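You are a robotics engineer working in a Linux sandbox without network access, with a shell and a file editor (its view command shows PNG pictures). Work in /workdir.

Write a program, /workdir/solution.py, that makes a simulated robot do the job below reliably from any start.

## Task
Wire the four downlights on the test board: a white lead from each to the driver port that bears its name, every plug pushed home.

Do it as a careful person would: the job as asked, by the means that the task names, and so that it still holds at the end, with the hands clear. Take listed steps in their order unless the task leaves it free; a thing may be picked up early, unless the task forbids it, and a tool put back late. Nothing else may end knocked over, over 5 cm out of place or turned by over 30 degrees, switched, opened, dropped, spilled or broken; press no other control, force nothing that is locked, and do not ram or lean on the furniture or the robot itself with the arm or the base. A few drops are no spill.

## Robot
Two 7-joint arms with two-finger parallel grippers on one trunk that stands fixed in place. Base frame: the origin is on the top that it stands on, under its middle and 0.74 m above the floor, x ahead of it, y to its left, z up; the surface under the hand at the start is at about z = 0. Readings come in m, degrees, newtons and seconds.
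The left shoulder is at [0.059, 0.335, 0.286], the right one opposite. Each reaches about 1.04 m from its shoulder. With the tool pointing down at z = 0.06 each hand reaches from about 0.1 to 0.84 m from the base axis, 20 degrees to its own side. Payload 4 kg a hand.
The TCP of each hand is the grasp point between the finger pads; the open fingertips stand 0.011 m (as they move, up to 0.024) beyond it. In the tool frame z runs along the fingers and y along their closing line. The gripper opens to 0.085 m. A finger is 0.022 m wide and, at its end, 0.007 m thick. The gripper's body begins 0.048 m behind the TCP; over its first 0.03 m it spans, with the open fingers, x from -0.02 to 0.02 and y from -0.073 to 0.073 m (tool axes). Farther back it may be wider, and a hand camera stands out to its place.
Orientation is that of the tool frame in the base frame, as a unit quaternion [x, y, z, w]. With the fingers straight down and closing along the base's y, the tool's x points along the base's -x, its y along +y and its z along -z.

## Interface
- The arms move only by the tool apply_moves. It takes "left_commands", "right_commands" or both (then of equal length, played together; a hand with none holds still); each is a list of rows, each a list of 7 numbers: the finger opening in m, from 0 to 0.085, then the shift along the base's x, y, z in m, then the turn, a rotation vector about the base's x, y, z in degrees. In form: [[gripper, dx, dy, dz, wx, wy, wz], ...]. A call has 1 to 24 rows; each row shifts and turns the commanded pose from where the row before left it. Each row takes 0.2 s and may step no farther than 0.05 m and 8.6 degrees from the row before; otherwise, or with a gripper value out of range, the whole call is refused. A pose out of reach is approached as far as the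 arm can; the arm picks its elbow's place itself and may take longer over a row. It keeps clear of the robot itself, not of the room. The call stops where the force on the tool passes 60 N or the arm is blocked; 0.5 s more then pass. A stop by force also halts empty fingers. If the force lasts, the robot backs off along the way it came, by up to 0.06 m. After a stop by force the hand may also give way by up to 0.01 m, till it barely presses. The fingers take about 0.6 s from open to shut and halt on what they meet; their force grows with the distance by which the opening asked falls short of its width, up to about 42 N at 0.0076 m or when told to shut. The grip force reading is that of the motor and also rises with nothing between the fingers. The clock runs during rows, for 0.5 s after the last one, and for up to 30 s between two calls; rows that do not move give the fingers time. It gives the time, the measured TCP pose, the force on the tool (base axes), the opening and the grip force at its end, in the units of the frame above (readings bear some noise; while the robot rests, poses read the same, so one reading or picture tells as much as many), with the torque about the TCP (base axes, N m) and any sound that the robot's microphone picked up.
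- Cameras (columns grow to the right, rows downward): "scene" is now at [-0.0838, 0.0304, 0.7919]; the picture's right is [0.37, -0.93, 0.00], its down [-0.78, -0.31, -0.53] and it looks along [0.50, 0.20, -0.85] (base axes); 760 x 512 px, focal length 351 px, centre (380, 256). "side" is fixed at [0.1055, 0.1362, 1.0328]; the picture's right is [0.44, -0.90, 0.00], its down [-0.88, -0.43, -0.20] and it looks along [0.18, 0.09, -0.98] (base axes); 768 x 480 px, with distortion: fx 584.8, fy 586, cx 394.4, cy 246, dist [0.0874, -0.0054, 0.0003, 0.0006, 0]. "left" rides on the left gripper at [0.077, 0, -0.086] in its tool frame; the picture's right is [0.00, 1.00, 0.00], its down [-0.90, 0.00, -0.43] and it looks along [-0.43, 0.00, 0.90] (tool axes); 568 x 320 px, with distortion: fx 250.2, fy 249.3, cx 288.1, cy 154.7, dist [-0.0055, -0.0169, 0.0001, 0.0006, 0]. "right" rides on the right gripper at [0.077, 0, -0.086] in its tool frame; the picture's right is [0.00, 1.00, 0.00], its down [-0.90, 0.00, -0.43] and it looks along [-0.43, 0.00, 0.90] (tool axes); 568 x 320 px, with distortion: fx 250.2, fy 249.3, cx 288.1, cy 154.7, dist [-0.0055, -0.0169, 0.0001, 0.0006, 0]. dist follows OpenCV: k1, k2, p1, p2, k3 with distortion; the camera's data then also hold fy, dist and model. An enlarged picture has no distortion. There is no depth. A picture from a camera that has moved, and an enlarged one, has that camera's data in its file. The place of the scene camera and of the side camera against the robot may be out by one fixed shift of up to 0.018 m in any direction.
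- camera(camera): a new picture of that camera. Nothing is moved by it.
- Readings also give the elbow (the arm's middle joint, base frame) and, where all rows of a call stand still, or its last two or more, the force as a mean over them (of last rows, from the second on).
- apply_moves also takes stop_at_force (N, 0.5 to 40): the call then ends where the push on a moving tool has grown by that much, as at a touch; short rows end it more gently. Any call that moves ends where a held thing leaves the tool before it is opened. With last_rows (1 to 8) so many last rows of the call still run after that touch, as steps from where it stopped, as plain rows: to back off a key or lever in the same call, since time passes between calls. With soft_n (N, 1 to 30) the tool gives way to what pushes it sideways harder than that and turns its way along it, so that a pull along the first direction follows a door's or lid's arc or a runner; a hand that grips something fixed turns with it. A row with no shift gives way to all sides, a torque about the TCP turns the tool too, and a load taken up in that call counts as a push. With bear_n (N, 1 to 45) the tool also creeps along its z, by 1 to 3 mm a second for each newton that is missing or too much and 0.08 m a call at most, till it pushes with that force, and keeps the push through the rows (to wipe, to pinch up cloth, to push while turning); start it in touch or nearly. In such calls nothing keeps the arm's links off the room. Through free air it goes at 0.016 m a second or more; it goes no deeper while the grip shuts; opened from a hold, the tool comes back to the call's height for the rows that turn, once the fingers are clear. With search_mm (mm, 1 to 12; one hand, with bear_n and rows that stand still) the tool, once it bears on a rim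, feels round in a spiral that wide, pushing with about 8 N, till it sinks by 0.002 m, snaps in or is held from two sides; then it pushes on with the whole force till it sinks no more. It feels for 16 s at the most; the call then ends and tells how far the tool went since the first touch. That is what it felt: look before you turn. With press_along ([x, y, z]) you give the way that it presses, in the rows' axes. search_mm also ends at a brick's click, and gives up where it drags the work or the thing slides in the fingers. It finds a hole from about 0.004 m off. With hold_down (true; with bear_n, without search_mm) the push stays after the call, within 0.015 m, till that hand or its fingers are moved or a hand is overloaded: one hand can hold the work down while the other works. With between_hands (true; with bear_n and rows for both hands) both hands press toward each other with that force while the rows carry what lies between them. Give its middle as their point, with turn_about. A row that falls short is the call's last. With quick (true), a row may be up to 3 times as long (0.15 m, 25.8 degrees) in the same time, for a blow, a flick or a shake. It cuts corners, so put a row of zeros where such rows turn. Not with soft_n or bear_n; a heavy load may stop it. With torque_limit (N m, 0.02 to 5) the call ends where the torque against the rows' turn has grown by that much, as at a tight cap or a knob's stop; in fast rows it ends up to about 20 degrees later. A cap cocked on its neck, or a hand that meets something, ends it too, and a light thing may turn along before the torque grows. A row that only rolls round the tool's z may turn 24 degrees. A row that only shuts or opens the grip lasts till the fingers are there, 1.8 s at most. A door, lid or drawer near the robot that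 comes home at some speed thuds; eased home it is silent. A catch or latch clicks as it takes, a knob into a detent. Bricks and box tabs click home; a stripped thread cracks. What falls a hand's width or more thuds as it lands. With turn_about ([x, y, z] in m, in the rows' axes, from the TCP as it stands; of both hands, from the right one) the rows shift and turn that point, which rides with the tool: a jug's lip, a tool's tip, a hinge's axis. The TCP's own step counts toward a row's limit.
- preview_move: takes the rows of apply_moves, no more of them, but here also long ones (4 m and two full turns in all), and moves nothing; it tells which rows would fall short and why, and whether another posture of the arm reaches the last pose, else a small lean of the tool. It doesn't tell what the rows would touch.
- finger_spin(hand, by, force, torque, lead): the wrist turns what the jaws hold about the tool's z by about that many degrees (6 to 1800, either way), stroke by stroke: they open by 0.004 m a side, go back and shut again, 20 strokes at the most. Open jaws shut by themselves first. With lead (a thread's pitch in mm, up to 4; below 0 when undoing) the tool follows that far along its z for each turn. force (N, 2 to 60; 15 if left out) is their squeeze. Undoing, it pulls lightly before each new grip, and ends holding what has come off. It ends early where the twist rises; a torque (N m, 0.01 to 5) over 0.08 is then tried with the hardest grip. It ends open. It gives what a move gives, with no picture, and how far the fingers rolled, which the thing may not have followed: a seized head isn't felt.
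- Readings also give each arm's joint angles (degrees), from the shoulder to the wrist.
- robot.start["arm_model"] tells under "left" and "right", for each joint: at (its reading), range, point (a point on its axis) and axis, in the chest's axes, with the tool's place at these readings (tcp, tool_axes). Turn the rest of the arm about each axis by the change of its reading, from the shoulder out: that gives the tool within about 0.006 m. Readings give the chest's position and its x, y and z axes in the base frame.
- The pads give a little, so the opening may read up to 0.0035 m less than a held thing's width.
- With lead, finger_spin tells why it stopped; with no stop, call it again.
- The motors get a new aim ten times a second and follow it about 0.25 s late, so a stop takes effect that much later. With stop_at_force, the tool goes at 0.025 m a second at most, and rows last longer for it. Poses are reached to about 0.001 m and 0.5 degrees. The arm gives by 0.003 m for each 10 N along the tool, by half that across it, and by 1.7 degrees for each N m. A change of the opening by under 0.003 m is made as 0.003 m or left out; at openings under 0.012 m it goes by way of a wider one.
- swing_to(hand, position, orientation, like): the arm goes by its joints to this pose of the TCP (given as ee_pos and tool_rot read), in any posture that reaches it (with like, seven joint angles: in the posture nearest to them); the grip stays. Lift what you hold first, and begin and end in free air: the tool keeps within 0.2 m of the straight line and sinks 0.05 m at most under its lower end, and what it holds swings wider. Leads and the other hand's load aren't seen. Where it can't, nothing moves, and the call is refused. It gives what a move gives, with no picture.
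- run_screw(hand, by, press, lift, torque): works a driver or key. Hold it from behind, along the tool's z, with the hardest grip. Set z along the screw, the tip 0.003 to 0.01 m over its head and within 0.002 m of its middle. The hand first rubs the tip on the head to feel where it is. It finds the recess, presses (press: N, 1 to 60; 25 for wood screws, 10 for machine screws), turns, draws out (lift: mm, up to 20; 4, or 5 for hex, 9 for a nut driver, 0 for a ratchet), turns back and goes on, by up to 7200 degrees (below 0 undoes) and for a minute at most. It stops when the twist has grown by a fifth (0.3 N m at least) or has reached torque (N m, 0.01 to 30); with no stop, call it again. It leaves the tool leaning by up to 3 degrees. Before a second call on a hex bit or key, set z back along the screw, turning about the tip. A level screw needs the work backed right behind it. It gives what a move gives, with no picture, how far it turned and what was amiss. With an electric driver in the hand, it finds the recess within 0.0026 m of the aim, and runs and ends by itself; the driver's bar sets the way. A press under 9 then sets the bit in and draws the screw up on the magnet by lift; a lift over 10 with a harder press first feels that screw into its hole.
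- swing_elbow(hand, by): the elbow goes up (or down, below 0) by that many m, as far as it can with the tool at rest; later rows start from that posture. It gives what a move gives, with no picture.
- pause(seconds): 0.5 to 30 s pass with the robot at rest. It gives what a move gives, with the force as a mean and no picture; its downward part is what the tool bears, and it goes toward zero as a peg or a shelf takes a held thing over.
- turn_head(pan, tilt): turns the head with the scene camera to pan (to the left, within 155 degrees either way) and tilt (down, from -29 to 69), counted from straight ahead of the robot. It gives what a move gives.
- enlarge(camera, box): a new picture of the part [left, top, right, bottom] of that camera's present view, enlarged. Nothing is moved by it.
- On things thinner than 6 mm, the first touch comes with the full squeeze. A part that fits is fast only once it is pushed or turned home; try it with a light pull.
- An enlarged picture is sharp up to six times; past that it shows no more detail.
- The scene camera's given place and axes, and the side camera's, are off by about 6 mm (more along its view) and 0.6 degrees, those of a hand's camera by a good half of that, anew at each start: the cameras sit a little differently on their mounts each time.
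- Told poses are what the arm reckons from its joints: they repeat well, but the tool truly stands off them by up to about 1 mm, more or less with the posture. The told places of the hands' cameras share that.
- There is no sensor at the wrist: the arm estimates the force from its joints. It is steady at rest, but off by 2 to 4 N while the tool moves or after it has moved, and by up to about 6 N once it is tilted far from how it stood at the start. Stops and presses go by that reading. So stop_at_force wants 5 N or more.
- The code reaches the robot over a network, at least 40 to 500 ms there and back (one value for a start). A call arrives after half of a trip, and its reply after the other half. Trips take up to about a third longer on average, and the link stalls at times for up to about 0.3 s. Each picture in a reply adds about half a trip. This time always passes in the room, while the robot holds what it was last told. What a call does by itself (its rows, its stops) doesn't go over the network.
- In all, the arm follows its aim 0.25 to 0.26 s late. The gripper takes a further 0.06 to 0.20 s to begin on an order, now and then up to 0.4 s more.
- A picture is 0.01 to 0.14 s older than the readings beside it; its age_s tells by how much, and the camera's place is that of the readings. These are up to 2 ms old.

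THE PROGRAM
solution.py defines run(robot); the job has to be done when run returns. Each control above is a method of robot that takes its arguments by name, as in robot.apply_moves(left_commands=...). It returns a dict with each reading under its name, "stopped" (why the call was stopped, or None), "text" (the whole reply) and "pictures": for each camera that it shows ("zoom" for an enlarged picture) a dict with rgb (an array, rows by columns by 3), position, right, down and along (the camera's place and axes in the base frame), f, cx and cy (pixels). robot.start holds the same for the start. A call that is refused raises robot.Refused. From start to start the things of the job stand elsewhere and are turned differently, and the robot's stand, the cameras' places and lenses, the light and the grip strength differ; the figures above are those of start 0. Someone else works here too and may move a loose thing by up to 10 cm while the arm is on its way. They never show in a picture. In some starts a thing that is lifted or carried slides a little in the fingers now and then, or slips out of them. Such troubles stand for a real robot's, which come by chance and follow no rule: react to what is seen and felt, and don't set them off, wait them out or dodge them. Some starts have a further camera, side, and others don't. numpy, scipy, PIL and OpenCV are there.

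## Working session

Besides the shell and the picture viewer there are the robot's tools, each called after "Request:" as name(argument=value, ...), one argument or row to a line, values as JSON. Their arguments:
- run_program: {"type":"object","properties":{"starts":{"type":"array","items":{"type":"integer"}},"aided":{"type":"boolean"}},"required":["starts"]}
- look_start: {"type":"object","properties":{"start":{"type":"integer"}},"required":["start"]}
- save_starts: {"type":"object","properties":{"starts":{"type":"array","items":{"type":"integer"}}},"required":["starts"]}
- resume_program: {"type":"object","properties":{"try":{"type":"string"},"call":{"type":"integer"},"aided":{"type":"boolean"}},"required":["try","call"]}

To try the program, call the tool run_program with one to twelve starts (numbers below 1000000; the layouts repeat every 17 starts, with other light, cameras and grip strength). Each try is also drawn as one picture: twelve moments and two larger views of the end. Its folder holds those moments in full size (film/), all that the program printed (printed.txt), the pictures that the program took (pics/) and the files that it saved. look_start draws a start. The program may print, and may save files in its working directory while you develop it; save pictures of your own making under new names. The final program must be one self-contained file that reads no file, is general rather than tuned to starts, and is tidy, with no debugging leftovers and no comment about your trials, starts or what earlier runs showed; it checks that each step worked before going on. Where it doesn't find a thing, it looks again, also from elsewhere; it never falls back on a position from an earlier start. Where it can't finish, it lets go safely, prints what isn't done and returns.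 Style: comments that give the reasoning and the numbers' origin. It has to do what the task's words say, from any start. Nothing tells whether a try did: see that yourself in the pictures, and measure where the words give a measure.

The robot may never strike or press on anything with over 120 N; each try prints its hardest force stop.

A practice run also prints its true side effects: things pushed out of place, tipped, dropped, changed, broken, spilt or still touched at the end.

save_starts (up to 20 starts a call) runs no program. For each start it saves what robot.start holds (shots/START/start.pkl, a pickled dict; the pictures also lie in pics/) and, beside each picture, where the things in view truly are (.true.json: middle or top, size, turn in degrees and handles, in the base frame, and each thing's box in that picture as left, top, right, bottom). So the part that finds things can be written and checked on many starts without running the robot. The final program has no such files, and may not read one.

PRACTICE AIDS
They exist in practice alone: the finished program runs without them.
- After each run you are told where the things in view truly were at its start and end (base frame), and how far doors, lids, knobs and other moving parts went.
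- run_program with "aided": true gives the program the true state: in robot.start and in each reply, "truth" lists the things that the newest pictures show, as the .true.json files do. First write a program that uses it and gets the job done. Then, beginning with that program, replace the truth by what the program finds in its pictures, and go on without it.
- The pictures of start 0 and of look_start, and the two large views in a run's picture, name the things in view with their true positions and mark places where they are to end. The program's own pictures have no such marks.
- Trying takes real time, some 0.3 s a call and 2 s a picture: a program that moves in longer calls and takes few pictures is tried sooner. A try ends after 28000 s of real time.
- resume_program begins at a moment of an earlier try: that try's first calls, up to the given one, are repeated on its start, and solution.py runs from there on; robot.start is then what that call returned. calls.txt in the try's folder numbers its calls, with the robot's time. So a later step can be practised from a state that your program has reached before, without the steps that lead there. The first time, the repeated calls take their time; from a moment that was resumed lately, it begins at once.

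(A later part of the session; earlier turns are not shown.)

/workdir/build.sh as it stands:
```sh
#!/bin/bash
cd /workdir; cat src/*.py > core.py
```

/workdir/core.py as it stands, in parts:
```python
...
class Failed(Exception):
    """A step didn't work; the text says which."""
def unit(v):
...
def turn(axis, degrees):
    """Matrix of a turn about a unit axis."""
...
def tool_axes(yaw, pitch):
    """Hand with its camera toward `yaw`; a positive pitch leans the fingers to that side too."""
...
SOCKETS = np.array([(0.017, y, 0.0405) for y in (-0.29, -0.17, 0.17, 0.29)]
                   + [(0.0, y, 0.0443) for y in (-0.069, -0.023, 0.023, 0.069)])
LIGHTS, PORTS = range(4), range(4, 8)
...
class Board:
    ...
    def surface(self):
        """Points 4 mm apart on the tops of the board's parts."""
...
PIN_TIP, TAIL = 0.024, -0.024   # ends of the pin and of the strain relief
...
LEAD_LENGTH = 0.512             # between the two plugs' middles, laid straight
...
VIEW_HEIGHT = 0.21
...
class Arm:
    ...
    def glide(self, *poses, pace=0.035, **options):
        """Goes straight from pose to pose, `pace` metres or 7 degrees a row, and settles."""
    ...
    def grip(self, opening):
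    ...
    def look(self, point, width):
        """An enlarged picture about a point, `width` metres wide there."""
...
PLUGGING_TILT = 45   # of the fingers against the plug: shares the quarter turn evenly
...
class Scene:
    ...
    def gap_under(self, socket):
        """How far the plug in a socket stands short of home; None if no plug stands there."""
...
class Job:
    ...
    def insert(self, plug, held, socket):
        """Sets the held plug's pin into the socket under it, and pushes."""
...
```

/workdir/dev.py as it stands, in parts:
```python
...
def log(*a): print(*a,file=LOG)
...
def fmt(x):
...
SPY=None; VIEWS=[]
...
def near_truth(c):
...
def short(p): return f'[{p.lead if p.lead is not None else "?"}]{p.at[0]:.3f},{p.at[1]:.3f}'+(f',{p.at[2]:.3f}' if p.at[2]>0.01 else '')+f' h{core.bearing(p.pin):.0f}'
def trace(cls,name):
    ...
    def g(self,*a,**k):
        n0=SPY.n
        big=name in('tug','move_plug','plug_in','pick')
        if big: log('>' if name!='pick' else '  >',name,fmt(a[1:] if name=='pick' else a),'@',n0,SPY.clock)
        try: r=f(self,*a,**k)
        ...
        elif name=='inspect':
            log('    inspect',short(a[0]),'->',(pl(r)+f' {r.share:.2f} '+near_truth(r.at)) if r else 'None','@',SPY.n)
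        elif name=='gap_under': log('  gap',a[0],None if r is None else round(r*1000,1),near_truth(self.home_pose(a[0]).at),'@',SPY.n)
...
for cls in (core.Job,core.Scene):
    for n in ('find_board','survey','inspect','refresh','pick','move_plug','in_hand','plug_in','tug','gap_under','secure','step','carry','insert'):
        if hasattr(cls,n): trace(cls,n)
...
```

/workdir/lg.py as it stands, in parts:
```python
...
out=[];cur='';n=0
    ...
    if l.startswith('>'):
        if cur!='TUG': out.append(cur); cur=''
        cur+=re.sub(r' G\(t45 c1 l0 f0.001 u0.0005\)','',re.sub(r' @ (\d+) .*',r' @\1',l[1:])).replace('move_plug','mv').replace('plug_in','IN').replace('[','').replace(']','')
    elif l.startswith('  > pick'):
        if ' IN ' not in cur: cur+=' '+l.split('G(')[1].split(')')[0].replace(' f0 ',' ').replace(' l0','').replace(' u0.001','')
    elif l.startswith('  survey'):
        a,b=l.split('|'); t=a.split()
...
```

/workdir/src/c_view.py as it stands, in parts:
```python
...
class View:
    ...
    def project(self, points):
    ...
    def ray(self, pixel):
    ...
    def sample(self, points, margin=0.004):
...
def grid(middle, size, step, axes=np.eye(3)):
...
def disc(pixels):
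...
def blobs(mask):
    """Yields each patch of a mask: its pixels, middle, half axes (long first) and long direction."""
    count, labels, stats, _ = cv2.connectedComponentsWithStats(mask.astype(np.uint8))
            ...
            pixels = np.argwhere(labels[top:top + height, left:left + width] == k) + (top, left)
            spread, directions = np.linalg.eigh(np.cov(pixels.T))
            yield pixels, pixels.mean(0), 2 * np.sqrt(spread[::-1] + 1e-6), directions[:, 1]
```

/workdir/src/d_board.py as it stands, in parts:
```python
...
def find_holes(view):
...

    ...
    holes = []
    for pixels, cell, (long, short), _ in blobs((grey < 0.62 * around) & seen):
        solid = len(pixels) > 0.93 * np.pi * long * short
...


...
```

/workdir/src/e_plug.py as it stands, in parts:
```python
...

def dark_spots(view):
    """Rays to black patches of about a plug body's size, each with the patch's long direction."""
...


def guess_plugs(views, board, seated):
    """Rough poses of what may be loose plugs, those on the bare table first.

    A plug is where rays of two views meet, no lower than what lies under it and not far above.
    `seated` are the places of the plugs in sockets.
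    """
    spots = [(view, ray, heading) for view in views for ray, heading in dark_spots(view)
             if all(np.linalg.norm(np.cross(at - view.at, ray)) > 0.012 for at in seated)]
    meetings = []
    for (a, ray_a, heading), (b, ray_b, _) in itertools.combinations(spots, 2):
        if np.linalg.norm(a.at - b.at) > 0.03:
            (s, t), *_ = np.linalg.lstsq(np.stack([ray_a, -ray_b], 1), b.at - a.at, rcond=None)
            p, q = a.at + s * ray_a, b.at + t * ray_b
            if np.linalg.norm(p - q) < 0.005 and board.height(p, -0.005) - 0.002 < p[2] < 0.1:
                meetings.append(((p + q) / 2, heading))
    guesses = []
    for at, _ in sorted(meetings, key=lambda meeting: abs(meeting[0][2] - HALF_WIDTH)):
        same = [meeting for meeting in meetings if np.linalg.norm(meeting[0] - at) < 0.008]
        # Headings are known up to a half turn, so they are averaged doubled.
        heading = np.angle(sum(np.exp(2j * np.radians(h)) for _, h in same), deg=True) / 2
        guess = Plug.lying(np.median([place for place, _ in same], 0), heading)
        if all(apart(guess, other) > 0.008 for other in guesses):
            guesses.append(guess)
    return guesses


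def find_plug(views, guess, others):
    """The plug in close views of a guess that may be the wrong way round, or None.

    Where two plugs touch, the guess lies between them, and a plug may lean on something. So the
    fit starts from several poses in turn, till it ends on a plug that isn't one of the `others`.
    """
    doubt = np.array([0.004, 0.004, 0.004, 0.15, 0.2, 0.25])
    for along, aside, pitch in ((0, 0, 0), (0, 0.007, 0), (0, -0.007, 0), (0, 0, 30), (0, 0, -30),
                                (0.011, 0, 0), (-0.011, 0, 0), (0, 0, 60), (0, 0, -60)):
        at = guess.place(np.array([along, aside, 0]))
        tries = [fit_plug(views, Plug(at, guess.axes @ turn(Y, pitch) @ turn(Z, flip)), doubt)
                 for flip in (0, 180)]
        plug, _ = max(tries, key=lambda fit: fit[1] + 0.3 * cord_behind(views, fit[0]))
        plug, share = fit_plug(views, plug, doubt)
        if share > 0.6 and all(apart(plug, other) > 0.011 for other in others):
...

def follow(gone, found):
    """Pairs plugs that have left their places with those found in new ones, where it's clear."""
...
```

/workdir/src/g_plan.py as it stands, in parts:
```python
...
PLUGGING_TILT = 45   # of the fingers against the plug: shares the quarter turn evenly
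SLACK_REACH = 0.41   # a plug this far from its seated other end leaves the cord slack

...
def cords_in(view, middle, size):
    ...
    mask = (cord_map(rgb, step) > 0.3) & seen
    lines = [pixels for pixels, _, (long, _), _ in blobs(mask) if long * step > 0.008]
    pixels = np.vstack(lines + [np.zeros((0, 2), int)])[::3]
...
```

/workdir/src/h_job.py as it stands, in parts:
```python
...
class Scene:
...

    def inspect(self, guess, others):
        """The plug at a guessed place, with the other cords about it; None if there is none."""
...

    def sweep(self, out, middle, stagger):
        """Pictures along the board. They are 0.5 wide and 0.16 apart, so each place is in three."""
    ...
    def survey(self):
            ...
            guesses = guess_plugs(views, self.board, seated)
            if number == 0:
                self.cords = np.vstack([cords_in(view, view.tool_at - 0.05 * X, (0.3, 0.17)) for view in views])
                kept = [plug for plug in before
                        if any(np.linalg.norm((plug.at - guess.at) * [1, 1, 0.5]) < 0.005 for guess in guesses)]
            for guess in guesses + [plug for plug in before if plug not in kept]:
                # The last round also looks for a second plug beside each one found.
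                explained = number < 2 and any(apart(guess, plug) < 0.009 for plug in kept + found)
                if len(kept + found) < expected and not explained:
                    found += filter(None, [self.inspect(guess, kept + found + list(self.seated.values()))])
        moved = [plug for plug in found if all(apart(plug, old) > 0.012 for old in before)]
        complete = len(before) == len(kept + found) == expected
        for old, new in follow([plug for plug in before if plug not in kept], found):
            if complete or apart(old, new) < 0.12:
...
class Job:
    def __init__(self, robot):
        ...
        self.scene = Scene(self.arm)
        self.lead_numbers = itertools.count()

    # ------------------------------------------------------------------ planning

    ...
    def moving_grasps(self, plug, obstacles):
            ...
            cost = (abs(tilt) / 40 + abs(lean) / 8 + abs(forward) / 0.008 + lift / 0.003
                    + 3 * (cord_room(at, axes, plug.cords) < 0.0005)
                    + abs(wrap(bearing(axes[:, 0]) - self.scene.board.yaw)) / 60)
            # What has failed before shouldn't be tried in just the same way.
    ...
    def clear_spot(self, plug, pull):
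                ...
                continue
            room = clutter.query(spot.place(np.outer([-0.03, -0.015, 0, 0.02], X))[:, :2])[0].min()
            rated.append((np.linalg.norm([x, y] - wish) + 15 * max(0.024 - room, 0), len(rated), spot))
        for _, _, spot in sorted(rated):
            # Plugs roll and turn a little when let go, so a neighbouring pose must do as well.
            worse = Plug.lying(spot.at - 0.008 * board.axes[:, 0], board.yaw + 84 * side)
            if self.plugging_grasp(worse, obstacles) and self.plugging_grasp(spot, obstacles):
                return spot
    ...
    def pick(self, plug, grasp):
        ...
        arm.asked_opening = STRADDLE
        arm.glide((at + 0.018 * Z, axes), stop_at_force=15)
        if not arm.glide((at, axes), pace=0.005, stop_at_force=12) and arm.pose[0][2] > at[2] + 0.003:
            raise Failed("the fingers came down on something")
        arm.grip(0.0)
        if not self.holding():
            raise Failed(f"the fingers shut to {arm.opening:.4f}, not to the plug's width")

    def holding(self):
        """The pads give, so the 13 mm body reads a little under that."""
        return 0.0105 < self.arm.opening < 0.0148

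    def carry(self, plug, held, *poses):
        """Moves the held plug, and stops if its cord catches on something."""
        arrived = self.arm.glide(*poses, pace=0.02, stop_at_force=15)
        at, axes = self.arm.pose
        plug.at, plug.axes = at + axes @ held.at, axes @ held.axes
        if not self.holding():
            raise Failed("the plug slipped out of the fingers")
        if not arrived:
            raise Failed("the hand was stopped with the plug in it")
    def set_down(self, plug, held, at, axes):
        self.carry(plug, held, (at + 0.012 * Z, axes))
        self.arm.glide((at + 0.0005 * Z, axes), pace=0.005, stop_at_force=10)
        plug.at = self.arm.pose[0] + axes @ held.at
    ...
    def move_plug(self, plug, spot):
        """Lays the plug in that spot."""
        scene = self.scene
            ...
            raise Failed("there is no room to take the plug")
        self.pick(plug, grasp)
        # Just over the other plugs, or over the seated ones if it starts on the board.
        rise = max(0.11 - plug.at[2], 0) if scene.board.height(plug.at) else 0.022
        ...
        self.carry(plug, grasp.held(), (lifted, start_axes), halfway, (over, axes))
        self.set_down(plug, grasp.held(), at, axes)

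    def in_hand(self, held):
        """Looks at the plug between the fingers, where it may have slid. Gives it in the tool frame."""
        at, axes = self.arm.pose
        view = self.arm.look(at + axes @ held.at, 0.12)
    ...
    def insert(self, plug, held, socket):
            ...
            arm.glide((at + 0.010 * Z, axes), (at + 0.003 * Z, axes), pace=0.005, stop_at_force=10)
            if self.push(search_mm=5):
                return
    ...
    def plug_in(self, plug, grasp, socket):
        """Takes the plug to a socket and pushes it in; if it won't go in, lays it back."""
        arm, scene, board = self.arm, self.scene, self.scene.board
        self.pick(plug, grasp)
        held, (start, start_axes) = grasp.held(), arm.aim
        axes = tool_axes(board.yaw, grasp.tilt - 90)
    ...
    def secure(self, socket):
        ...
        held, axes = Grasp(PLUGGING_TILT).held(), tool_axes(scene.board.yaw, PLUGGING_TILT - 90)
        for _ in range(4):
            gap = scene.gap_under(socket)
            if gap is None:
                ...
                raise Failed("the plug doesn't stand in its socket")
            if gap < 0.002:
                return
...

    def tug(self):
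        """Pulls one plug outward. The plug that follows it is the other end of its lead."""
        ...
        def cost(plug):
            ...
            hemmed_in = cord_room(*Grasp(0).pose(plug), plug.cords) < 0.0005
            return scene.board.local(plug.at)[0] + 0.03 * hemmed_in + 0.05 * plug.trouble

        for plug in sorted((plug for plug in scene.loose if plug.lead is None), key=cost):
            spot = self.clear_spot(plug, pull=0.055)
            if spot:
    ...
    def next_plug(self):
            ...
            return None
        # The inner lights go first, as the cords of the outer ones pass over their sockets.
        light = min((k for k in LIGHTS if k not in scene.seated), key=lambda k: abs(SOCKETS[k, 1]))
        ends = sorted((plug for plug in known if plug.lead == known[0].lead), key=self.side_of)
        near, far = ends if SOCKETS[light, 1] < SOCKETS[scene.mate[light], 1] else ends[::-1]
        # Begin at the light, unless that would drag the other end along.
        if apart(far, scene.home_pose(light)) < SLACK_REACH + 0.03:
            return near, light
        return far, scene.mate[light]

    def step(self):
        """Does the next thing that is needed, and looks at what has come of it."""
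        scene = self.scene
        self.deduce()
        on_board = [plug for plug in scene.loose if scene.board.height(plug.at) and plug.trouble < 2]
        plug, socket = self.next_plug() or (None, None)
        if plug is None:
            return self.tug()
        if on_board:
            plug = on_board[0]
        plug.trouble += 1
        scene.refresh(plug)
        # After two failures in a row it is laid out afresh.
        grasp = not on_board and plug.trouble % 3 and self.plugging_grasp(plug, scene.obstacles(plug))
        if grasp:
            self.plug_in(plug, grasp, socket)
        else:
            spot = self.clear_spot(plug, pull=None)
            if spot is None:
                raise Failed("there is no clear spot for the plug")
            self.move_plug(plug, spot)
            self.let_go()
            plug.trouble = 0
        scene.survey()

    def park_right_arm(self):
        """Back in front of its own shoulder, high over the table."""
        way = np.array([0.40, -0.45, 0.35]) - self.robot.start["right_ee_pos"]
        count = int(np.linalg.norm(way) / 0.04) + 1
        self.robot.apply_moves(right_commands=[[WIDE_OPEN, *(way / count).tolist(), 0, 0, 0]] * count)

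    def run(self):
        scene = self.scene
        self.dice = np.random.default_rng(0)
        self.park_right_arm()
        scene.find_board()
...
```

View /workdir/tmp/m.png

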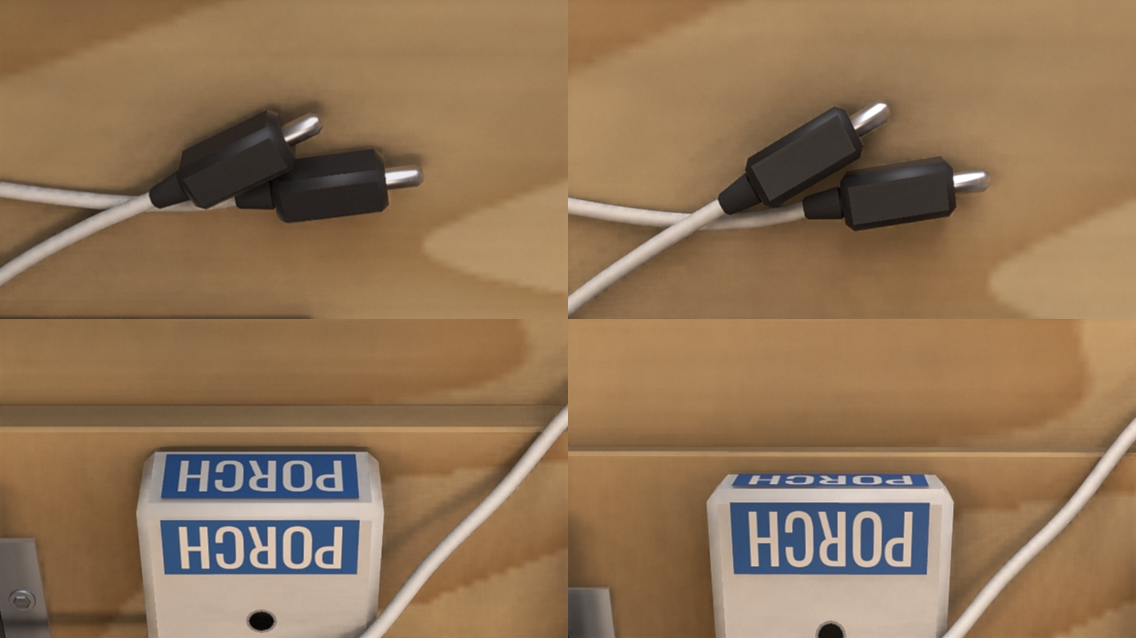

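```bash
cd /workdir; python - <<'E'
import re
p='src/e_plug.py'; s=open(p).read()
a=s.index('def dark_spots(view):'); b=s.index('def guess_plugs(')
s=s[:a]+'''def black_at(view, points):
    """Which points of a 1 mm grid look black like a plug, in patches at least 9 mm wide."""
    rgb, seen = view.sample(points)
    red, _, blue = cv2.split(cv2.GaussianBlur(rgb, (0, 0), 0.8) + 4)
    # Wood stays brown in shadow and in knots, so brown counts as bright.
    tint = red / blue
    # Taking out what is thin and bright mends a plug with a cord across it; filling in what is
    # dark and under 32 mm wide gives the background.
    level = cv2.morphologyEx(red * tint, cv2.MORPH_OPEN, disc(6))
    around = cv2.morphologyEx(level, cv2.MORPH_CLOSE, disc(32))
    black = (level < 0.56 * around) & (tint > 0.75) & (tint < 1.75) & seen  # labels are bluer
    return cv2.morphologyEx(black.astype(np.uint8), cv2.MORPH_OPEN, disc(9))


def dark_spots(view):
    """Rays to black patches of the size of a plug's body (360 square mm) or of up to three."""
    ahead = view.ray(view.size / 2)
    points = grid(view.at + ahead * (HALF_WIDTH - view.at[2]) / ahead[2], (0.6, 0.7), 0.001)
    return [unit(at_cell(points, *cell) - view.at)
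            for pixels, cell, _ in blobs(black_at(view, points)) if 180 < len(pixels) < 1500]


'''+s[b:]
a=s.index('def guess_plugs('); b=s.index('def follow(')
s=s[:a]+'''def guess_plugs(views, board, seated):
    """Places of what may be loose plugs, those on the bare table first.

    A plug is where rays of two views meet, no lower than what lies under it and not far above.
    `seated` are the places of the plugs in sockets.
    """
    spots = [(view.at, ray) for view in views for ray in dark_spots(view)
             if all(np.linalg.norm(np.cross(at - view.at, ray)) > 0.012 for at in seated)]
    meetings = []
    for (a, ray_a), (b, ray_b) in itertools.combinations(spots, 2):
        if np.linalg.norm(a - b) > 0.03:
            (s, t), *_ = np.linalg.lstsq(np.stack([ray_a, -ray_b], 1), b - a, rcond=None)
            p, q = a + s * ray_a, b + t * ray_b
            if np.linalg.norm(p - q) < 0.005 and board.height(p, -0.005) - 0.002 < p[2] < 0.1:
                meetings.append((p + q) / 2)
    guesses = []
    for at in sorted(meetings, key=lambda meeting: abs(meeting[2] - HALF_WIDTH)):
        guess = np.median([other for other in meetings if np.linalg.norm(other - at) < 0.008], 0)
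        if all(np.linalg.norm(guess - other) > 0.008 for other in guesses):
            guesses.append(guess)
    return guesses


def covered(view, points, plugs):
    """Which points of a grid the bodies of those plugs hide."""
    mask = np.zeros(view.rgb.shape[:2], np.uint8)
    for plug in plugs:
        cv2.fillConvexPoly(mask, cv2.convexHull(view.project(plug.place(BODY)).astype(np.int32)), 1)
    return cv2.remap(mask, view.project(points).astype(np.float32), None, cv2.INTER_NEAREST) > 0


def likely_poses(view, near, others):
    """Up to three level poses near a point that lay a body on black which the `others` leave."""
    points = grid(near, (0.11, 0.11), 0.001)
    black = (black_at(view, points) & ~covered(view, points, others)).astype(np.float32)
    within = np.linalg.norm(points - near, axis=2) < 0.03
    patch, rated = grid(np.zeros(3), (0.04, 0.04), 0.001), []
    for heading in range(0, 180, 10):
        # Black round the body counts against it; that draws it to one side where two plugs touch.
        beyond = (np.abs(patch @ turn(Z, heading)) - [HALF_LENGTH, HALF_WIDTH, 1]).max(2)
        body, rim = beyond < 0, (beyond > 0) & (beyond < 0.005)
        score = cv2.filter2D(black, -1, body / body.sum() - 0.4 * rim / rim.sum()) * within
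        cell = np.unravel_index(score.argmax(), score.shape)
        rated.append((score[cell], heading, points[cell]))
    poses = []
    for score, heading, at in sorted(rated, reverse=True):
        pose = Plug.lying(at, heading)
        if score > 0.45 and all(apart(pose, p) > 0.008 or abs(pose.pin @ p.pin) < 0.85 for p in poses):
            poses.append(pose)
    return poses[:3]


def blackness(view, plug):
    """The share of the plug's body that looks black."""
    points = grid(plug.at, (0.08, 0.08), 0.001)
    return black_at(view, points)[covered(view, points, [plug])].mean()


def find_plug(views, near, others):
    """A plug near that point in close views that isn't one of the `others`, or None.

    It may be either way round and may lean on something, so the fit starts from several poses.
    """
    doubt = np.array([0.004, 0.004, 0.004, 0.15, 0.2, 0.25])
    poses = likely_poses(views[1], near, others)
    for pitches in ((0,), (30, -30), (60, -60)):
        fits = [fit_plug(views, Plug(pose.at, pose.axes @ turn(Y, pitch) @ turn(Z, flip)), doubt)
                for pose in poses for pitch in pitches for flip in (0, 180)]
        for plug, _ in sorted(fits, key=lambda fit: -fit[1] - 0.3 * cord_behind(views, fit[0]))[:1]:
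            plug, share = fit_plug(views, plug, doubt)
            if (share > 0.6 and all(apart(plug, other) > 0.011 for other in others)
                    and max(blackness(view, plug) for view in views) > 0.6):
                return plug
    return None


'''+s[b:]
open(p,'w').write(s)
p='src/c_view.py'; s=open(p).read()
s=s.replace('"""Yields each patch of a mask: its pixels, middle, half axes (long first) and long direction."""','"""Yields each patch of a mask: its pixels, its middle, and its long and short half axes."""')
s=s.replace('''            spread, directions = np.linalg.eigh(np.cov(pixels.T))
            yield pixels, pixels.mean(0), 2 * np.sqrt(spread[::-1] + 1e-6), directions[:, 1]''','''            yield pixels, pixels.mean(0), 2 * np.sqrt(np.linalg.eigvalsh(np.cov(pixels.T))[::-1] + 1e-6)''')
open(p,'w').write(s)
p='src/d_board.py'; s=open(p).read()
s=s.replace('for pixels, cell, (long, short), _ in blobs','for pixels, cell, (long, short) in blobs'); open(p,'w').write(s)
p='src/g_plan.py'; s=open(p).read()
s=s.replace('for pixels, _, (long, _), _ in blobs','for pixels, _, (long, _) in blobs'); open(p,'w').write(s)
E
./build.sh; cd tmp; cat > ev.py <<'E'
from ds import *
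import time
A=[]
_fit=core.fit_plug
last=[0]
def fit(*a,**k):
    r=_fit(*a,**k); last[0]=r[1]; return r
core.fit_plug=fit
for s,board,sw,cl in data():
    t=time.time()
    T=np.array([c for _,c in cl]); out=[]
    U=core.guess_plugs(sw[0]+(sw[1] if s==29 else []),board,[]); dt=time.time()-t
    rank=''.join('T' if np.linalg.norm(T-g,axis=1).min()<0.008 else 'f' for g in U)
    for vs,c in cl:
        g=min(U,key=lambda p:np.linalg.norm(p-c))
        if np.linalg.norm(g-c)>0.008: out.append(f'MISS{c}'); continue
        found=[];sh=[]
        while True:
            q=core.find_plug(vs,g,found)
            if q is None: break
            found.append(q); sh.append(last[0])
            if np.linalg.norm(T-q.at,axis=1).min()>0.004: out.append(f'FALSE{pl(q)}')
        if not found or min(np.linalg.norm(q.at-c) for q in found)>0.004: out.append(f'NOFIT{c}{last[0]:.2f}'); continue
        if len(found)>1: out.append(f'+{len(found)-1}')
        k=np.argmin([np.linalg.norm(q.at-c) for q in found]); q=found[k]
        if q.pin[1]*(c[1]-0.26)<0: out.append(f'FLIP{c}')
        A.append(np.r_[(g-q.at)*1000,(q.at-c)*1000,np.degrees(np.arcsin(q.pin[2])),max(core.blackness(v,q) for v in vs),sh[k]])
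    print(s,rank,f'{dt:.1f} {time.time()-t:.1f}',*out)
A=np.vstack(A); print('cols: guess-fit xyz | close xyz pitch black share')
print('mean',A.mean(0).round(2)); print('std ',A.std(0).round(2)); print('max ',abs(A).max(0).round(1),'minshare',np.sort(A[:,-1])[:6].round(2),'minblack',np.sort(A[:,-2])[:6].round(2))
E
python ev.py
cat > t9.py <<'E'
from rp import *
V,b=load('009_start3')
ims=[]
for vs,g in ((between(V,136,140),[0.323,-0.029,0.007]),(between(V,200,204),[0.261,0.137,0.027])):
    found=[]
    while True:
        q=core.find_plug(vs,np.array(g),found)
        if q is None: break
        found.append(q); print(pl(q),[core.blackness(v,q) for v in vs])
    ims+=[draw(v,found) for v in vs]
sheet(ims[:2],2)
E
python t9.py
```

```text
17 TTTTTTTT 0.5 3.2
18 TTTTTTTT 0.4 3.1
19 TTTTTTTTffff 0.4 3.0
20 TTTTTTTT 0.4 3.0
21 TTTTTTTTff 0.4 2.9
22 TTTTTTTT 0.4 2.8
23 TTTTTTTT 0.4 2.7
24 TTTTTTTTff 0.4 2.7
25 TTTTTTTTf 0.4 2.8
26 TTTTTTTTf 0.4 2.8
27 TTTTTTTT 0.4 2.5
28 TTTTTTTTf 0.3 2.4
29 TTTTTTTffT 0.7 2.8
30 TTTTTTTT 0.3 2.9
31 TTTTTTTTTff 0.4 2.8
32 TTTTTTTT 0.4 2.8
33 TTTTTTTT 0.4 2.9
cols: guess-fit xyz | close xyz pitch black share
mean [ 0.62  0.34  0.72 -0.26 -0.34 -0.53 -0.54  0.93  0.89]
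std  [0.7  1.25 1.42 0.99 0.92 0.51 1.06 0.04 0.07]
max  [2.8 4.1 5.9 2.4 2.7 1.9 5.2 1.  1. ] minshare [0.75 0.77 0.77 0.77 0.78 0.78] minblack [0.82 0.84 0.85 0.85 0.85 0.85]
(0.3279 -0.0197 0.0073 h-61 p-1.0 r-6) [np.float64(0.9907407407407407), np.float64(0.9686684073107049)]
(0.3193 -0.0430 0.0065 h-81 p-0.4 r-1) [np.float64(0.9713774597495528), np.float64(0.937046004842615)]
```

```bash
cd /workdir; python - <<'E'
p='src/h_job.py'; s=open(p).read()
def between(s,a,b,new):
    i=s.index(a); j=s.index(b,i); return s[:i]+new+s[j:]
s=between(s,'    def inspect(self','    def sweep(','''    def inspect(self, point, others):
        """The plugs near a point, other than those given, each with the foreign cords about it."""
        views, found = self.close_views(point, ((-5, 0.4), (-15, 0.1))), []
        others = others + list(self.seated.values())
        while len(views) == 2 and (plug := find_plug(views, point, others + found)):
            plug.cords = without_own_cord(cords_in(views[1], plug.at, (0.08, 0.1)), plug)
            found.append(plug)
        return found

    def refresh(self, plug):
        """Looks closely at a plug and its near neighbours before the fingers go between them."""
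        for near in sorted(self.loose, key=lambda other: -apart(other, plug)):
            if apart(near, plug) < 0.045:
                found = self.inspect(near.at, [other for other in self.loose if other is not near])
                seen = [other for other in found if apart(other, near) < 0.01]
                if not seen:
                    raise Failed("a plug is no longer where it was")
                near.update(seen[0])

''')
s=between(s,'''            if number == 0:
                self.cords''','        moved = [plug','''            if number == 0:
                self.cords = np.vstack([cords_in(view, view.tool_at - 0.05 * X, (0.3, 0.17))
                                        for view in views])
                kept = [plug for plug in before if any(
                    np.linalg.norm((plug.at - guess) * [1, 1, 0.5]) < 0.005 for guess in guesses)]
            for guess in guesses + [plug.at for plug in before if plug not in kept]:
                # The last round also looks for a second plug beside each one found.
                explained = number < 2 and any(np.linalg.norm(plug.at - guess) < 0.009
                                               for plug in kept + found)
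                if len(kept + found) < expected and not explained:
                    found += self.inspect(guess, kept + found)
''')
s=s.replace('''        self.lead_numbers = itertools.count()
''','''        self.lead_numbers = itertools.count()
        self.dice = np.random.default_rng(0)
''').replace('''        self.dice = np.random.default_rng(0)
        self.park''','''        self.park''')
s=s.replace('''                    + 3 * (cord_room(at, axes, plug.cords) < 0.0005)
''','''                    + 3 * (cord_room(at, axes, plug.cords) < 0.0005) + 2 * (camera < 0)
''')
s=s.replace('''            room = clutter.query(spot.place(np.outer([-0.03, -0.015, 0, 0.02], X))[:, :2])[0].min()
            rated.append((np.linalg.norm([x, y] - wish) + 15 * max(0.024 - room, 0), len(rated), spot))
''','''            room = clutter.query(spot.place(np.outer([-0.03, -0.015, 0, 0.02], X))[:, :2])[0].min()
            # Near its seated end, a cord comes down too steeply to let the plug lie flat.
            steep = max(SLACK_REACH - 0.06 - apart(spot, anchor), 0) if anchor else 0
            cost = np.linalg.norm([x, y] - wish) + 15 * max(0.024 - room, 0) + 2 * steep
            rated.append((cost, len(rated), spot))
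''')
s=s.replace('''        arm.glide((at + 0.018 * Z, axes), stop_at_force=15)
        if not arm.glide((at, axes), pace=0.005, stop_at_force=12) and arm.pose[0][2] > at[2] + 0.003:
''','''        arm.glide((at + 0.018 * Z, axes), stop_at_force=15)
        self.close_at(at, axes)

    def lean_over(self, plug, old, new):
        """Changes to another tilt. The fingers stay round the plug, so its cord can't turn it."""
        arm = self.arm
        arm.grip(STRADDLE - 0.004)
        grasps = [Grasp(tilt, lift=0.002) for tilt in np.linspace(old.tilt, new.tilt, 6)]
        if not arm.glide(*(grasp.pose(plug) for grasp in grasps), stop_at_force=15):
            raise Failed("the hand was stopped as it leant over")
        at, axes = arm.pose
        slide = (at + axes @ self.in_hand(grasps[-1].held()).at - plug.at) @ plug.pin
        plug.at = plug.at + slide * plug.pin
        self.close_at(*new.pose(plug))

    def close_at(self, at, axes):
        arm = self.arm
        if not arm.glide((at, axes), pace=0.005, stop_at_force=12) and arm.pose[0][2] > at[2] + 0.003:
''')
s=s.replace('''        """Lays the plug in that spot."""''','''        """Lays the plug in that spot. Gives the grasp by which it is still held."""''')
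s=s.replace('''        self.set_down(plug, grasp.held(), at, axes)

    def in_hand''','''        self.set_down(plug, grasp.held(), at, axes)
        plug.update(spot)
        return grasp

    def in_hand''')
s=between(s,'''            if self.push(search_mm=5):''','''            self.carry(plug, held, (at + 0.012 * Z, axes))
        raise''','''            if self.push(search_mm=5) or not self.holding():
                return
            # The search feels with only 8 N, and doesn't always notice that the pin is in already.
            tip = arm.pose[0] + axes @ self.in_hand(held).place(PIN_TIP * X)
            if tip[2] < board.sockets[socket][2] - 0.004:
                self.push()
                return
''')
s=s.replace('''        """Takes the plug to a socket and pushes it in; if it won't go in, lays it back."""''','''        """Takes the held plug to a socket and pushes it in; if it won't go in, lays it back."""''')
s=s.replace('''        self.pick(plug, grasp)
        held, (start, start_axes) = grasp.held(), arm.aim''','''        held, (start, start_axes) = grasp.held(), arm.aim''')
s=s.replace('''            return scene.board.local(plug.at)[0] + 0.03 * hemmed_in + 0.05 * plug.trouble
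''','''            x, y, _ = scene.board.local(plug.at)
            _, aside = self.light_for(y - self.side_of(plug) * (LEAD_LENGTH / 2 - TUG))
            return x + 0.3 * aside + 0.03 * hemmed_in + 0.05 * plug.trouble
''').replace('pull=0.055','pull=TUG')
s=s.replace('''    def tug(self):''','''    def light_for(self, middle):
        """The light for a lead whose middle is at that y, and how far aside its sockets' middle is.

        The inner lights go first, as the cords of the outer ones pass over their sockets.
        """
        y, scene = SOCKETS[:, 1], self.scene
        aside = {k: abs((y[k] + y[scene.mate[k]]) / 2 - middle) for k in LIGHTS}
        light = min(LIGHTS, key=lambda k: (k in scene.seated, abs(y[k]), aside[k]))
        return light, aside[light]

    def tug(self):''')
s=between(s,'''        # The inner lights go first, as the cords of the outer ones pass over their sockets.
        light = min((k''','    def park_right_arm','''        ends = sorted((plug for plug in known if plug.lead == known[0].lead), key=self.side_of)
        light, _ = self.light_for(scene.board.local((ends[0].at + ends[1].at) / 2)[1])
        sockets = sorted((light, scene.mate[light]), key=lambda k: SOCKETS[k, 1])
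        # A slack cord is stiff enough to push or flip its free end, so the end that leaves the
        # lead more stretched goes first.
        first = max((0, 1), key=lambda k: apart(ends[1 - k], scene.home_pose(sockets[k])))
        return ends[first], sockets[first]

    def take(self, plug):
        """Takes the plug in the grasp for plugging in. Gives that, or None if it was only moved."""
        scene = self.scene
        # After a failure it is laid out afresh.
        grasp = plug.trouble % 2 and self.plugging_grasp(plug, scene.obstacles(plug))
        if grasp:
            self.pick(plug, grasp)
            return grasp
        old = self.move_aside(plug)
        grasp = old.camera > 0 and self.plugging_grasp(plug, scene.obstacles(plug))
        if grasp:
            self.lean_over(plug, old, grasp)
        return grasp

    def move_aside(self, plug):
        spot = self.clear_spot(plug, pull=None)
        if spot is None:
            raise Failed("there is no clear spot for the plug")
        return self.move_plug(plug, spot)

    def step(self):
        """Does the next thing that is needed, and looks at what has come of it."""
        scene = self.scene
        self.deduce()
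        on_board = [plug for plug in scene.loose if scene.board.height(plug.at) and plug.trouble < 2]
        plug, socket = (on_board[0], None) if on_board else self.next_plug() or (None, None)
        if plug is None:
            return self.tug()
        plug.trouble += 1
        scene.refresh(plug)
        if socket is None:
            self.move_aside(plug)
        elif grasp := self.take(plug):
            self.plug_in(plug, grasp, socket)
        self.let_go()
        scene.survey()

''')
open(p,'w').write(s)
p='src/g_plan.py'; s=open(p).read()
s=s.replace('''SLACK_REACH = 0.41''','''TUG = 0.055          # how far a plug is pulled to see which other one follows
SLACK_REACH = 0.41''')
open(p,'w').write(s)

p='dev.py'; s=open(p).read()
s=s.replace("""            log('    inspect',short(a[0]),'->',(pl(r)+f' {r.share:.2f} '+near_truth(r.at)) if r else 'None','@',SPY.n)""",
"""            log('    inspect',a[0].round(3),'->',' & '.join(pl(q)+f' {q.share:.2f} '+near_truth(q.at) for q in r) or 'None','@',SPY.n)""")
s=s.replace("big=name in('tug','move_plug','plug_in','pick')","big=name in('tug','move_plug','plug_in','pick','lean_over','shove')")
s=s.replace("'carry','insert')","'carry','insert','lean_over','take','shove','close_at')")
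s=s.replace("log('>' if name!='pick' else '  >',name,fmt(a[1:] if name=='pick' else a)","log('>' if name not in('pick','lean_over') else '  >',name,fmt(a[1:] if name in('pick','lean_over') else a)")
open(p,'w').write(s)
p='lg.py'; s=open(p).read()
s=s.replace("""        if cur!='TUG': out.append(cur); cur=''""","""        if cur!='TUG' and not cur.endswith('LEAN') and ' |S' in cur:
            k=cur.rfind(' PICK'); k=k if k>cur.rfind(' |S') else len(cur)
            out.append(cur[:k]); cur=cur[k:]""")
s=s.replace("""        if ' IN ' not in cur: cur+=' '+l""","""        if ' |S' in cur: cur+=' PICK'
        else: cur+=' '+l""")
s=s.replace("""    elif l.startswith('  survey'):""","""    elif l.startswith('  > lean'): cur+=' LEAN'
    elif l.startswith('  survey'):""")
open(p,'w').write(s)
E
./build.sh; python -c "import core"; grep -n "board \[" runs/009_start0/log.txt; grep -v '^      #' runs/009_start0/log.txt | grep -n -A8 "plug_in.* 5\]" | cut -c1-200; grep -E '^      # 70[0-9] |^      # 71[0-2] ' runs/009_start0/log.txt | cut -c1-220
```

```text
14:  board [0.2129 0.2592 0.0002] 0.0015062388250791552 {0: 6, 1: 7, 2: 4, 3: 5, 6: 0, 7: 1, 4: 2, 5: 3} [-0.0037 -0.0027 -0.0056  0.0036  0.0022 -0.0028]
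136:> plug_in [(0.3314 0.0067 0.0066 h-84 p-0.3 r-1) G(t45 c1 l0 f0.001 u0.0005) 5] @ 692 1145.2
137-  > pick [G(t45 c1 l0 f0.001 u0.0005)] @ 692 1145.2
138-  in_hand [-0.5 -0.  -0.1] share 0.00 true-est [-0.6  0.5  0.5] tilt 1 @ 701
139-    ! # 703 went: [0.0019, 0.0001, -0.0047] heard: snap stopped in row 5: sank z 0.0745
140-  gap 5 1.7 true-est [1.1 0.8 2.5] tilt 2 @ 710
141-    inspect [?]0.321,0.459 h67 -> (0.3198 0.4579 0.0061 h69 p-0.9 r1) 0.95 true-est [0.2 0.1 0.9] tilt 90 @ 726
142-  survey @ 710 726 1 of 1 | *[3]0.320,0.458 h69
143-    inspect [3]0.320,0.458 h69 -> (0.3196 0.4577 0.0060 h69 p-0.7 r1) 0.97 true-est [0.4 0.3 1. ] tilt 90 @ 730
144-> move_plug [(0.3196 0.4577 0.0060 h69 p-0.7 r1) (0.3429 0.4542 0.0067 h90 p0.0 r0)] @ 730 1214.8
      # 700 1177.5 apply 10 {'stop_at_force': 15} [0.2314, 0.2364, 0.097] F [1.0, 1.2, 0.9] o 0.0133 q [35, 44, 31, 116, -23, 74, 14]
      # 702 1179.2 apply 4 {'stop_at_force': 10} [0.2313, 0.2363, 0.088] F [0.1, 0.6, 0.4] o 0.0133 q [34, 45, 30, 116, -24, 73, 15]
      # 703 1183.9 apply 5 {'bear_n': 45, 'press_along': [0, 0, -1], 'search_mm': 5} [0.2338, 0.2369, 0.0745] F [0.9, 1.7, 5.4] o 0.0128 q [32, 49, 28, 114, -24, 74, 16] the left tool went since the first touch: [0.0019,
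      # 704 1185.6 apply 2  [0.2338, 0.237, 0.075] F [0.7, 1.1, 2.2] o 0.0248 q [32, 49, 28, 114, -24, 74, 16]
      # 705 1187.0 apply 4  [0.2634, 0.237, 0.0994] F [1.2, -0.3, 0.2] o 0.0248 q [31, 48, 29, 108, -22, 81, 14]
      # 706 1188.9 apply 6  [0.2633, 0.2373, 0.2483] F [1.0, 0.4, 0.9] o 0.0248 q [34, 31, 33, 102, -15, 101, 7]
      # 707 1191.3 apply 9  [0.2782, 0.3144, 0.2085] F [-0.5, -0.9, -1.0] o 0.0852 q [24, 17, 52, 121, -23, 77, -10]
      # 709 1194.0 apply 9  [0.3155, 0.2358, 0.208] F [2.3, 1.2, -0.3] o 0.0852 q [39, 25, 36, 106, -15, 82, 4]
      # 711 1197.0 apply 10  [0.4124, -0.1419, 0.2685] F [0.0, 0.6, -1.6] o 0.0852 q [63, 45, 31, 49, -24, 94, -40]
```

```bash
cd /workdir; ls shots | head -30; cat >> dev.py <<'E'
def resumed(robot,run,seated=(),start=0):
    """a Job in the middle of an earlier try"""
    import re
    s=pickle.load(open(f'/workdir/shots/{start%17}/start.pkl','rb'))
    try: s['pictures']=pickle.load(open(f'/workdir/shots/{start}/start.pkl','rb'))['pictures']
    except Exception: pass
    s.update({k:v for k,v in robot.pause(seconds=0.5).items() if k.startswith(('left_','right_'))}); robot.start=s
    m=re.search(r'board \[(.*?)\] (\S+) (\{.*\}) \[(.*)\]',open(f'/workdir/runs/{run}/log.txt').read())
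    job=core.Job(robot); sc=job.scene
    sc.board=core.Board(*map(float,m[1].split()),float(m[2])); sc.mate=eval(m[3]); sc.board_surface=sc.board.surface()
    job.arm.mount_error=np.array(list(map(float,m[4].split())))
    log('  board',sc.board.at,sc.board.yaw,sc.mate,job.arm.mount_error)
    for k in seated:
        sc.seated[k]=sc.home_pose(k); sc.seated[k].lead=100+min(k,sc.mate[k])
    return job
E
cat > solution.py <<'E'
import sys
sys.path.insert(0,'/workdir')
import dev,core,numpy as np
from core import *
def body(robot):
    job=dev.resumed(robot,'009_start0',[0,1,2,4,5,6,7]); arm,scene=job.arm,job.scene
    gap=scene.gap_under(5)
    for g in (Grasp(45),Grasp(45,forward=-0.003,lift=-0.003)):
        held, axes = g.held(), tool_axes(scene.board.yaw, PLUGGING_TILT - 90)
        at = scene.home_pose(5).at + gap * Z - axes @ held.at
        back = at - 0.05 * axes[:, 2]
        arm.asked_opening = STRADDLE + 0.004
        arm.glide((np.append(back[:2], VIEW_HEIGHT), axes), (back, axes))
        arm.glide((at, axes), pace=0.01, stop_at_force=12)
        arm.grip(0.0); arm.look(at,0.1)
        job.push(); arm.look(at,0.1)
        job.let_go()
        gap=scene.gap_under(5)
    scene.survey(); scene.table[1,0]=0.22
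    job.step()
def run(robot): dev.run(robot,body)
E
```

```text
0
1
10
11
12
13
14
15
16
2
3
4
5
6
7
8
9
```

Request:
resume_program(
  try="009_start0",
  call=710,
  aided=true,
)

```text
start 0: the program ran to its end; ended at 1317 s after 77 calls; force stops 0; side effects: none; picture: runs/010_start0/film.png
truly, at the start (base frame, m): light lead middle [0.401, 0.381, 0.003]; lead plug middle [0.439, 0.128, 0.007], turned 50.0 degrees; lead plug middle [0.362, 0.634, 0.007], turned 85.0 degrees; light lead middle [0.335, 0.174, 0.004]; lead plug middle [0.384, -0.076, 0.007], turned 23.0 degrees; lead plug middle [0.283, 0.424, 0.007], turned 103.0 degrees; light lead middle [0.296, 0.299, 0.004]; lead plug middle [0.285, 0.047, 0.007], turned 86.0 degrees; lead plug middle [0.334, 0.549, 0.007], turned 95.0 degrees; light lead middle [0.3, 0.292, 0.003]; lead plug middle [0.327, 0.044, 0.007], turned 73.0 degrees; lead plug middle [0.299, 0.545, 0.007], turned 110.0 degrees
truly, at the end (base frame, m): light lead middle [0.163, 0.12, 0.13]; lead plug middle [0.23, -0.03, 0.055], turned 179.0 degrees; lead plug middle [0.213, 0.283, 0.059], turned 0.0 degrees; light lead middle [0.231, 0.361, 0.075]; lead plug middle [0.213, 0.237, 0.059], turned 180.0 degrees; lead plug middle [0.23, 0.55, 0.055], turned 180.0 degrees; light lead middle [0.253, 0.238, 0.056]; lead plug middle [0.23, 0.09, 0.054], turned 178.0 degrees; lead plug middle [0.213, 0.329, 0.058], turned 1.0 degrees; light lead middle [0.193, 0.329, 0.084]; lead plug middle [0.213, 0.191, 0.058], turned 179.0 degrees; lead plug middle [0.23, 0.43, 0.055], turned 0.0 degrees; drain trap middle [0.305, -0.405, 0.029], turned 0.0 degrees
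```

```bash
cd /workdir; grep -v '^      #' runs/010_start0/log.txt | cut -c1-200; grep -E 'bear_n' runs/010_start0/log.txt | cut -c1-260; ls runs/010_start0/pics | head -40
```

```text
  board [0.2129 0.2592 0.0002] 0.0015062388250791552 {0: 6, 1: 7, 2: 4, 3: 5, 6: 0, 7: 1, 4: 2, 5: 3} [-0.0037 -0.0027 -0.0056  0.0036  0.0022 -0.0028]
  gap 5 1.4 true-est [1.1 0.8 2.5] tilt 2 @ 5
  gap 5 -0.7 true-est [ 0.1  0.8 -0.5] tilt 0 @ 18
  gap 5 -0.6 true-est [0.1 0.8 0.5] tilt 0 @ 31
    inspect [0.321 0.46  0.007] -> (0.3201 0.4601 0.0060 h66 p-1.0 r1) 0.97 true-est [-0.1  0.9  1. ] tilt 90 @ 47
  survey @ 31 47 1 of 1 | *[?]0.320,0.460 h66
    inspect [0.32  0.46  0.006] -> (0.3202 0.4600 0.0065 h66 p-1.4 r1) 0.96 true-est [-0.2  1.   0.5] tilt 90 @ 51
> move_plug [(0.3202 0.4600 0.0065 h66 p-1.4 r1) (0.3729 0.5442 0.0067 h90 p0.0 r0)] @ 51 1259.7
  > pick [G(t0 c1 l0 f0 u0.001)] @ 51 1259.7
  > lean_over [G(t0 c1 l0 f0 u0.001) G(t45 c1 l0 f0.001 u0.0005)] @ 60 1279.7
  in_hand [-7.   0.6 -0.2] share 0.00 true-est [ 0.4 -1.   0.3] tilt 90 @ 63
> plug_in [(0.3729 0.5380 0.0067 h90 p0.0 r0) G(t45 c1 l0 f0.001 u0.0005) 3] @ 65 1287.5
  in_hand [-2.   0.8  0.1] share 0.00 true-est [ 0.1 -1.1  0.1] tilt 0 @ 68
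    ! # 70 went: [0.001, -0.0002, -0.0072] heard: snap stopped in row 5: sank z 0.0666
  gap 3 -0.9 true-est [0.1 0.8 0.3] tilt 1 @ 77
  survey @ 77 77 0 of 0 | 
real 173 calls 77
      # 10 1208.8 apply 5 {'bear_n': 45, 'press_along': [0, 0, -1]} [0.2311, 0.237, 0.0736] F [1.8, 4.1, 41.3] o 0.0128 q [32, 48, 28, 116, -24, 72, 15]
      # 23 1227.5 apply 5 {'bear_n': 45, 'press_along': [0, 0, -1]} [0.229, 0.2369, 0.0761] F [1.7, 3.7, 41.8] o 0.0133 q [32, 47, 28, 116, -24, 72, 15]
      # 70 1307.0 apply 5 {'bear_n': 45, 'press_along': [0, 0, -1], 'search_mm': 5} [0.25, 0.5499, 0.0666] F [0.8, 0.5, 0.2] o 0.0128 q [-24, 51, 6, 101, 18, 73, 17] the left tool went since the first touch: [0.001, -0.0002, -0.0072] heard: snap stopped in row
769_zoom.json
769_zoom.png
772_zoom.json
772_zoom.png
774_zoom.json
774_zoom.png
778_zoom.json
778_zoom.png
780_zoom.json
780_zoom.png
785_zoom.json
785_zoom.png
787_zoom.json
787_zoom.png
791_zoom.json
791_zoom.png
793_zoom.json
793_zoom.png
799_zoom.json
799_zoom.png
801_zoom.json
801_zoom.png
803_zoom.json
803_zoom.png
805_zoom.json
805_zoom.png
807_zoom.json
807_zoom.png
809_zoom.json
809_zoom.png
811_zoom.json
811_zoom.png
813_zoom.json
813_zoom.png
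815_zoom.json
815_zoom.png
817_zoom.json
817_zoom.png
819_zoom.json
819_zoom.png
```

```bash
cd /workdir; python - <<'E'
p='src/h_job.py'; s=open(p).read()
def between(s,a,b,new):
    i=s.index(a); j=s.index(b,i); return s[:i]+new+s[j:]
s=between(s,'''            if self.push(search_mm=5) or''','''            self.carry(plug, held, (at + 0.012 * Z, axes))
        raise''','''            snapped = self.push(search_mm=5)
            if not self.holding():
                return
            tip = arm.pose[0] + axes @ self.in_hand(held).place(PIN_TIP * X)
            if snapped or tip[2] < board.sockets[socket][2] - 0.004:
                # A search may end with the pin half in, or at the snap just short of home.
                self.push()
                return
''')
s=s.replace('''        for _ in range(4):
            gap = scene.gap_under(socket)''','''        # The gap is measured to about 1 mm, so in doubt the plug is pressed once more.
        for tolerance in (0.0008, 0.002, 0.002, 0.002):
            gap = scene.gap_under(socket)''').replace('if gap < 0.002:','if gap < tolerance:')
open(p,'w').write(s)
E
./build.sh; cat > solution.py <<'E'
import sys
sys.path.insert(0,'/workdir')
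import dev
def run(robot): dev.run(robot)
E
cp solution.py tmp/stub.py
```

```text
(no output)
```

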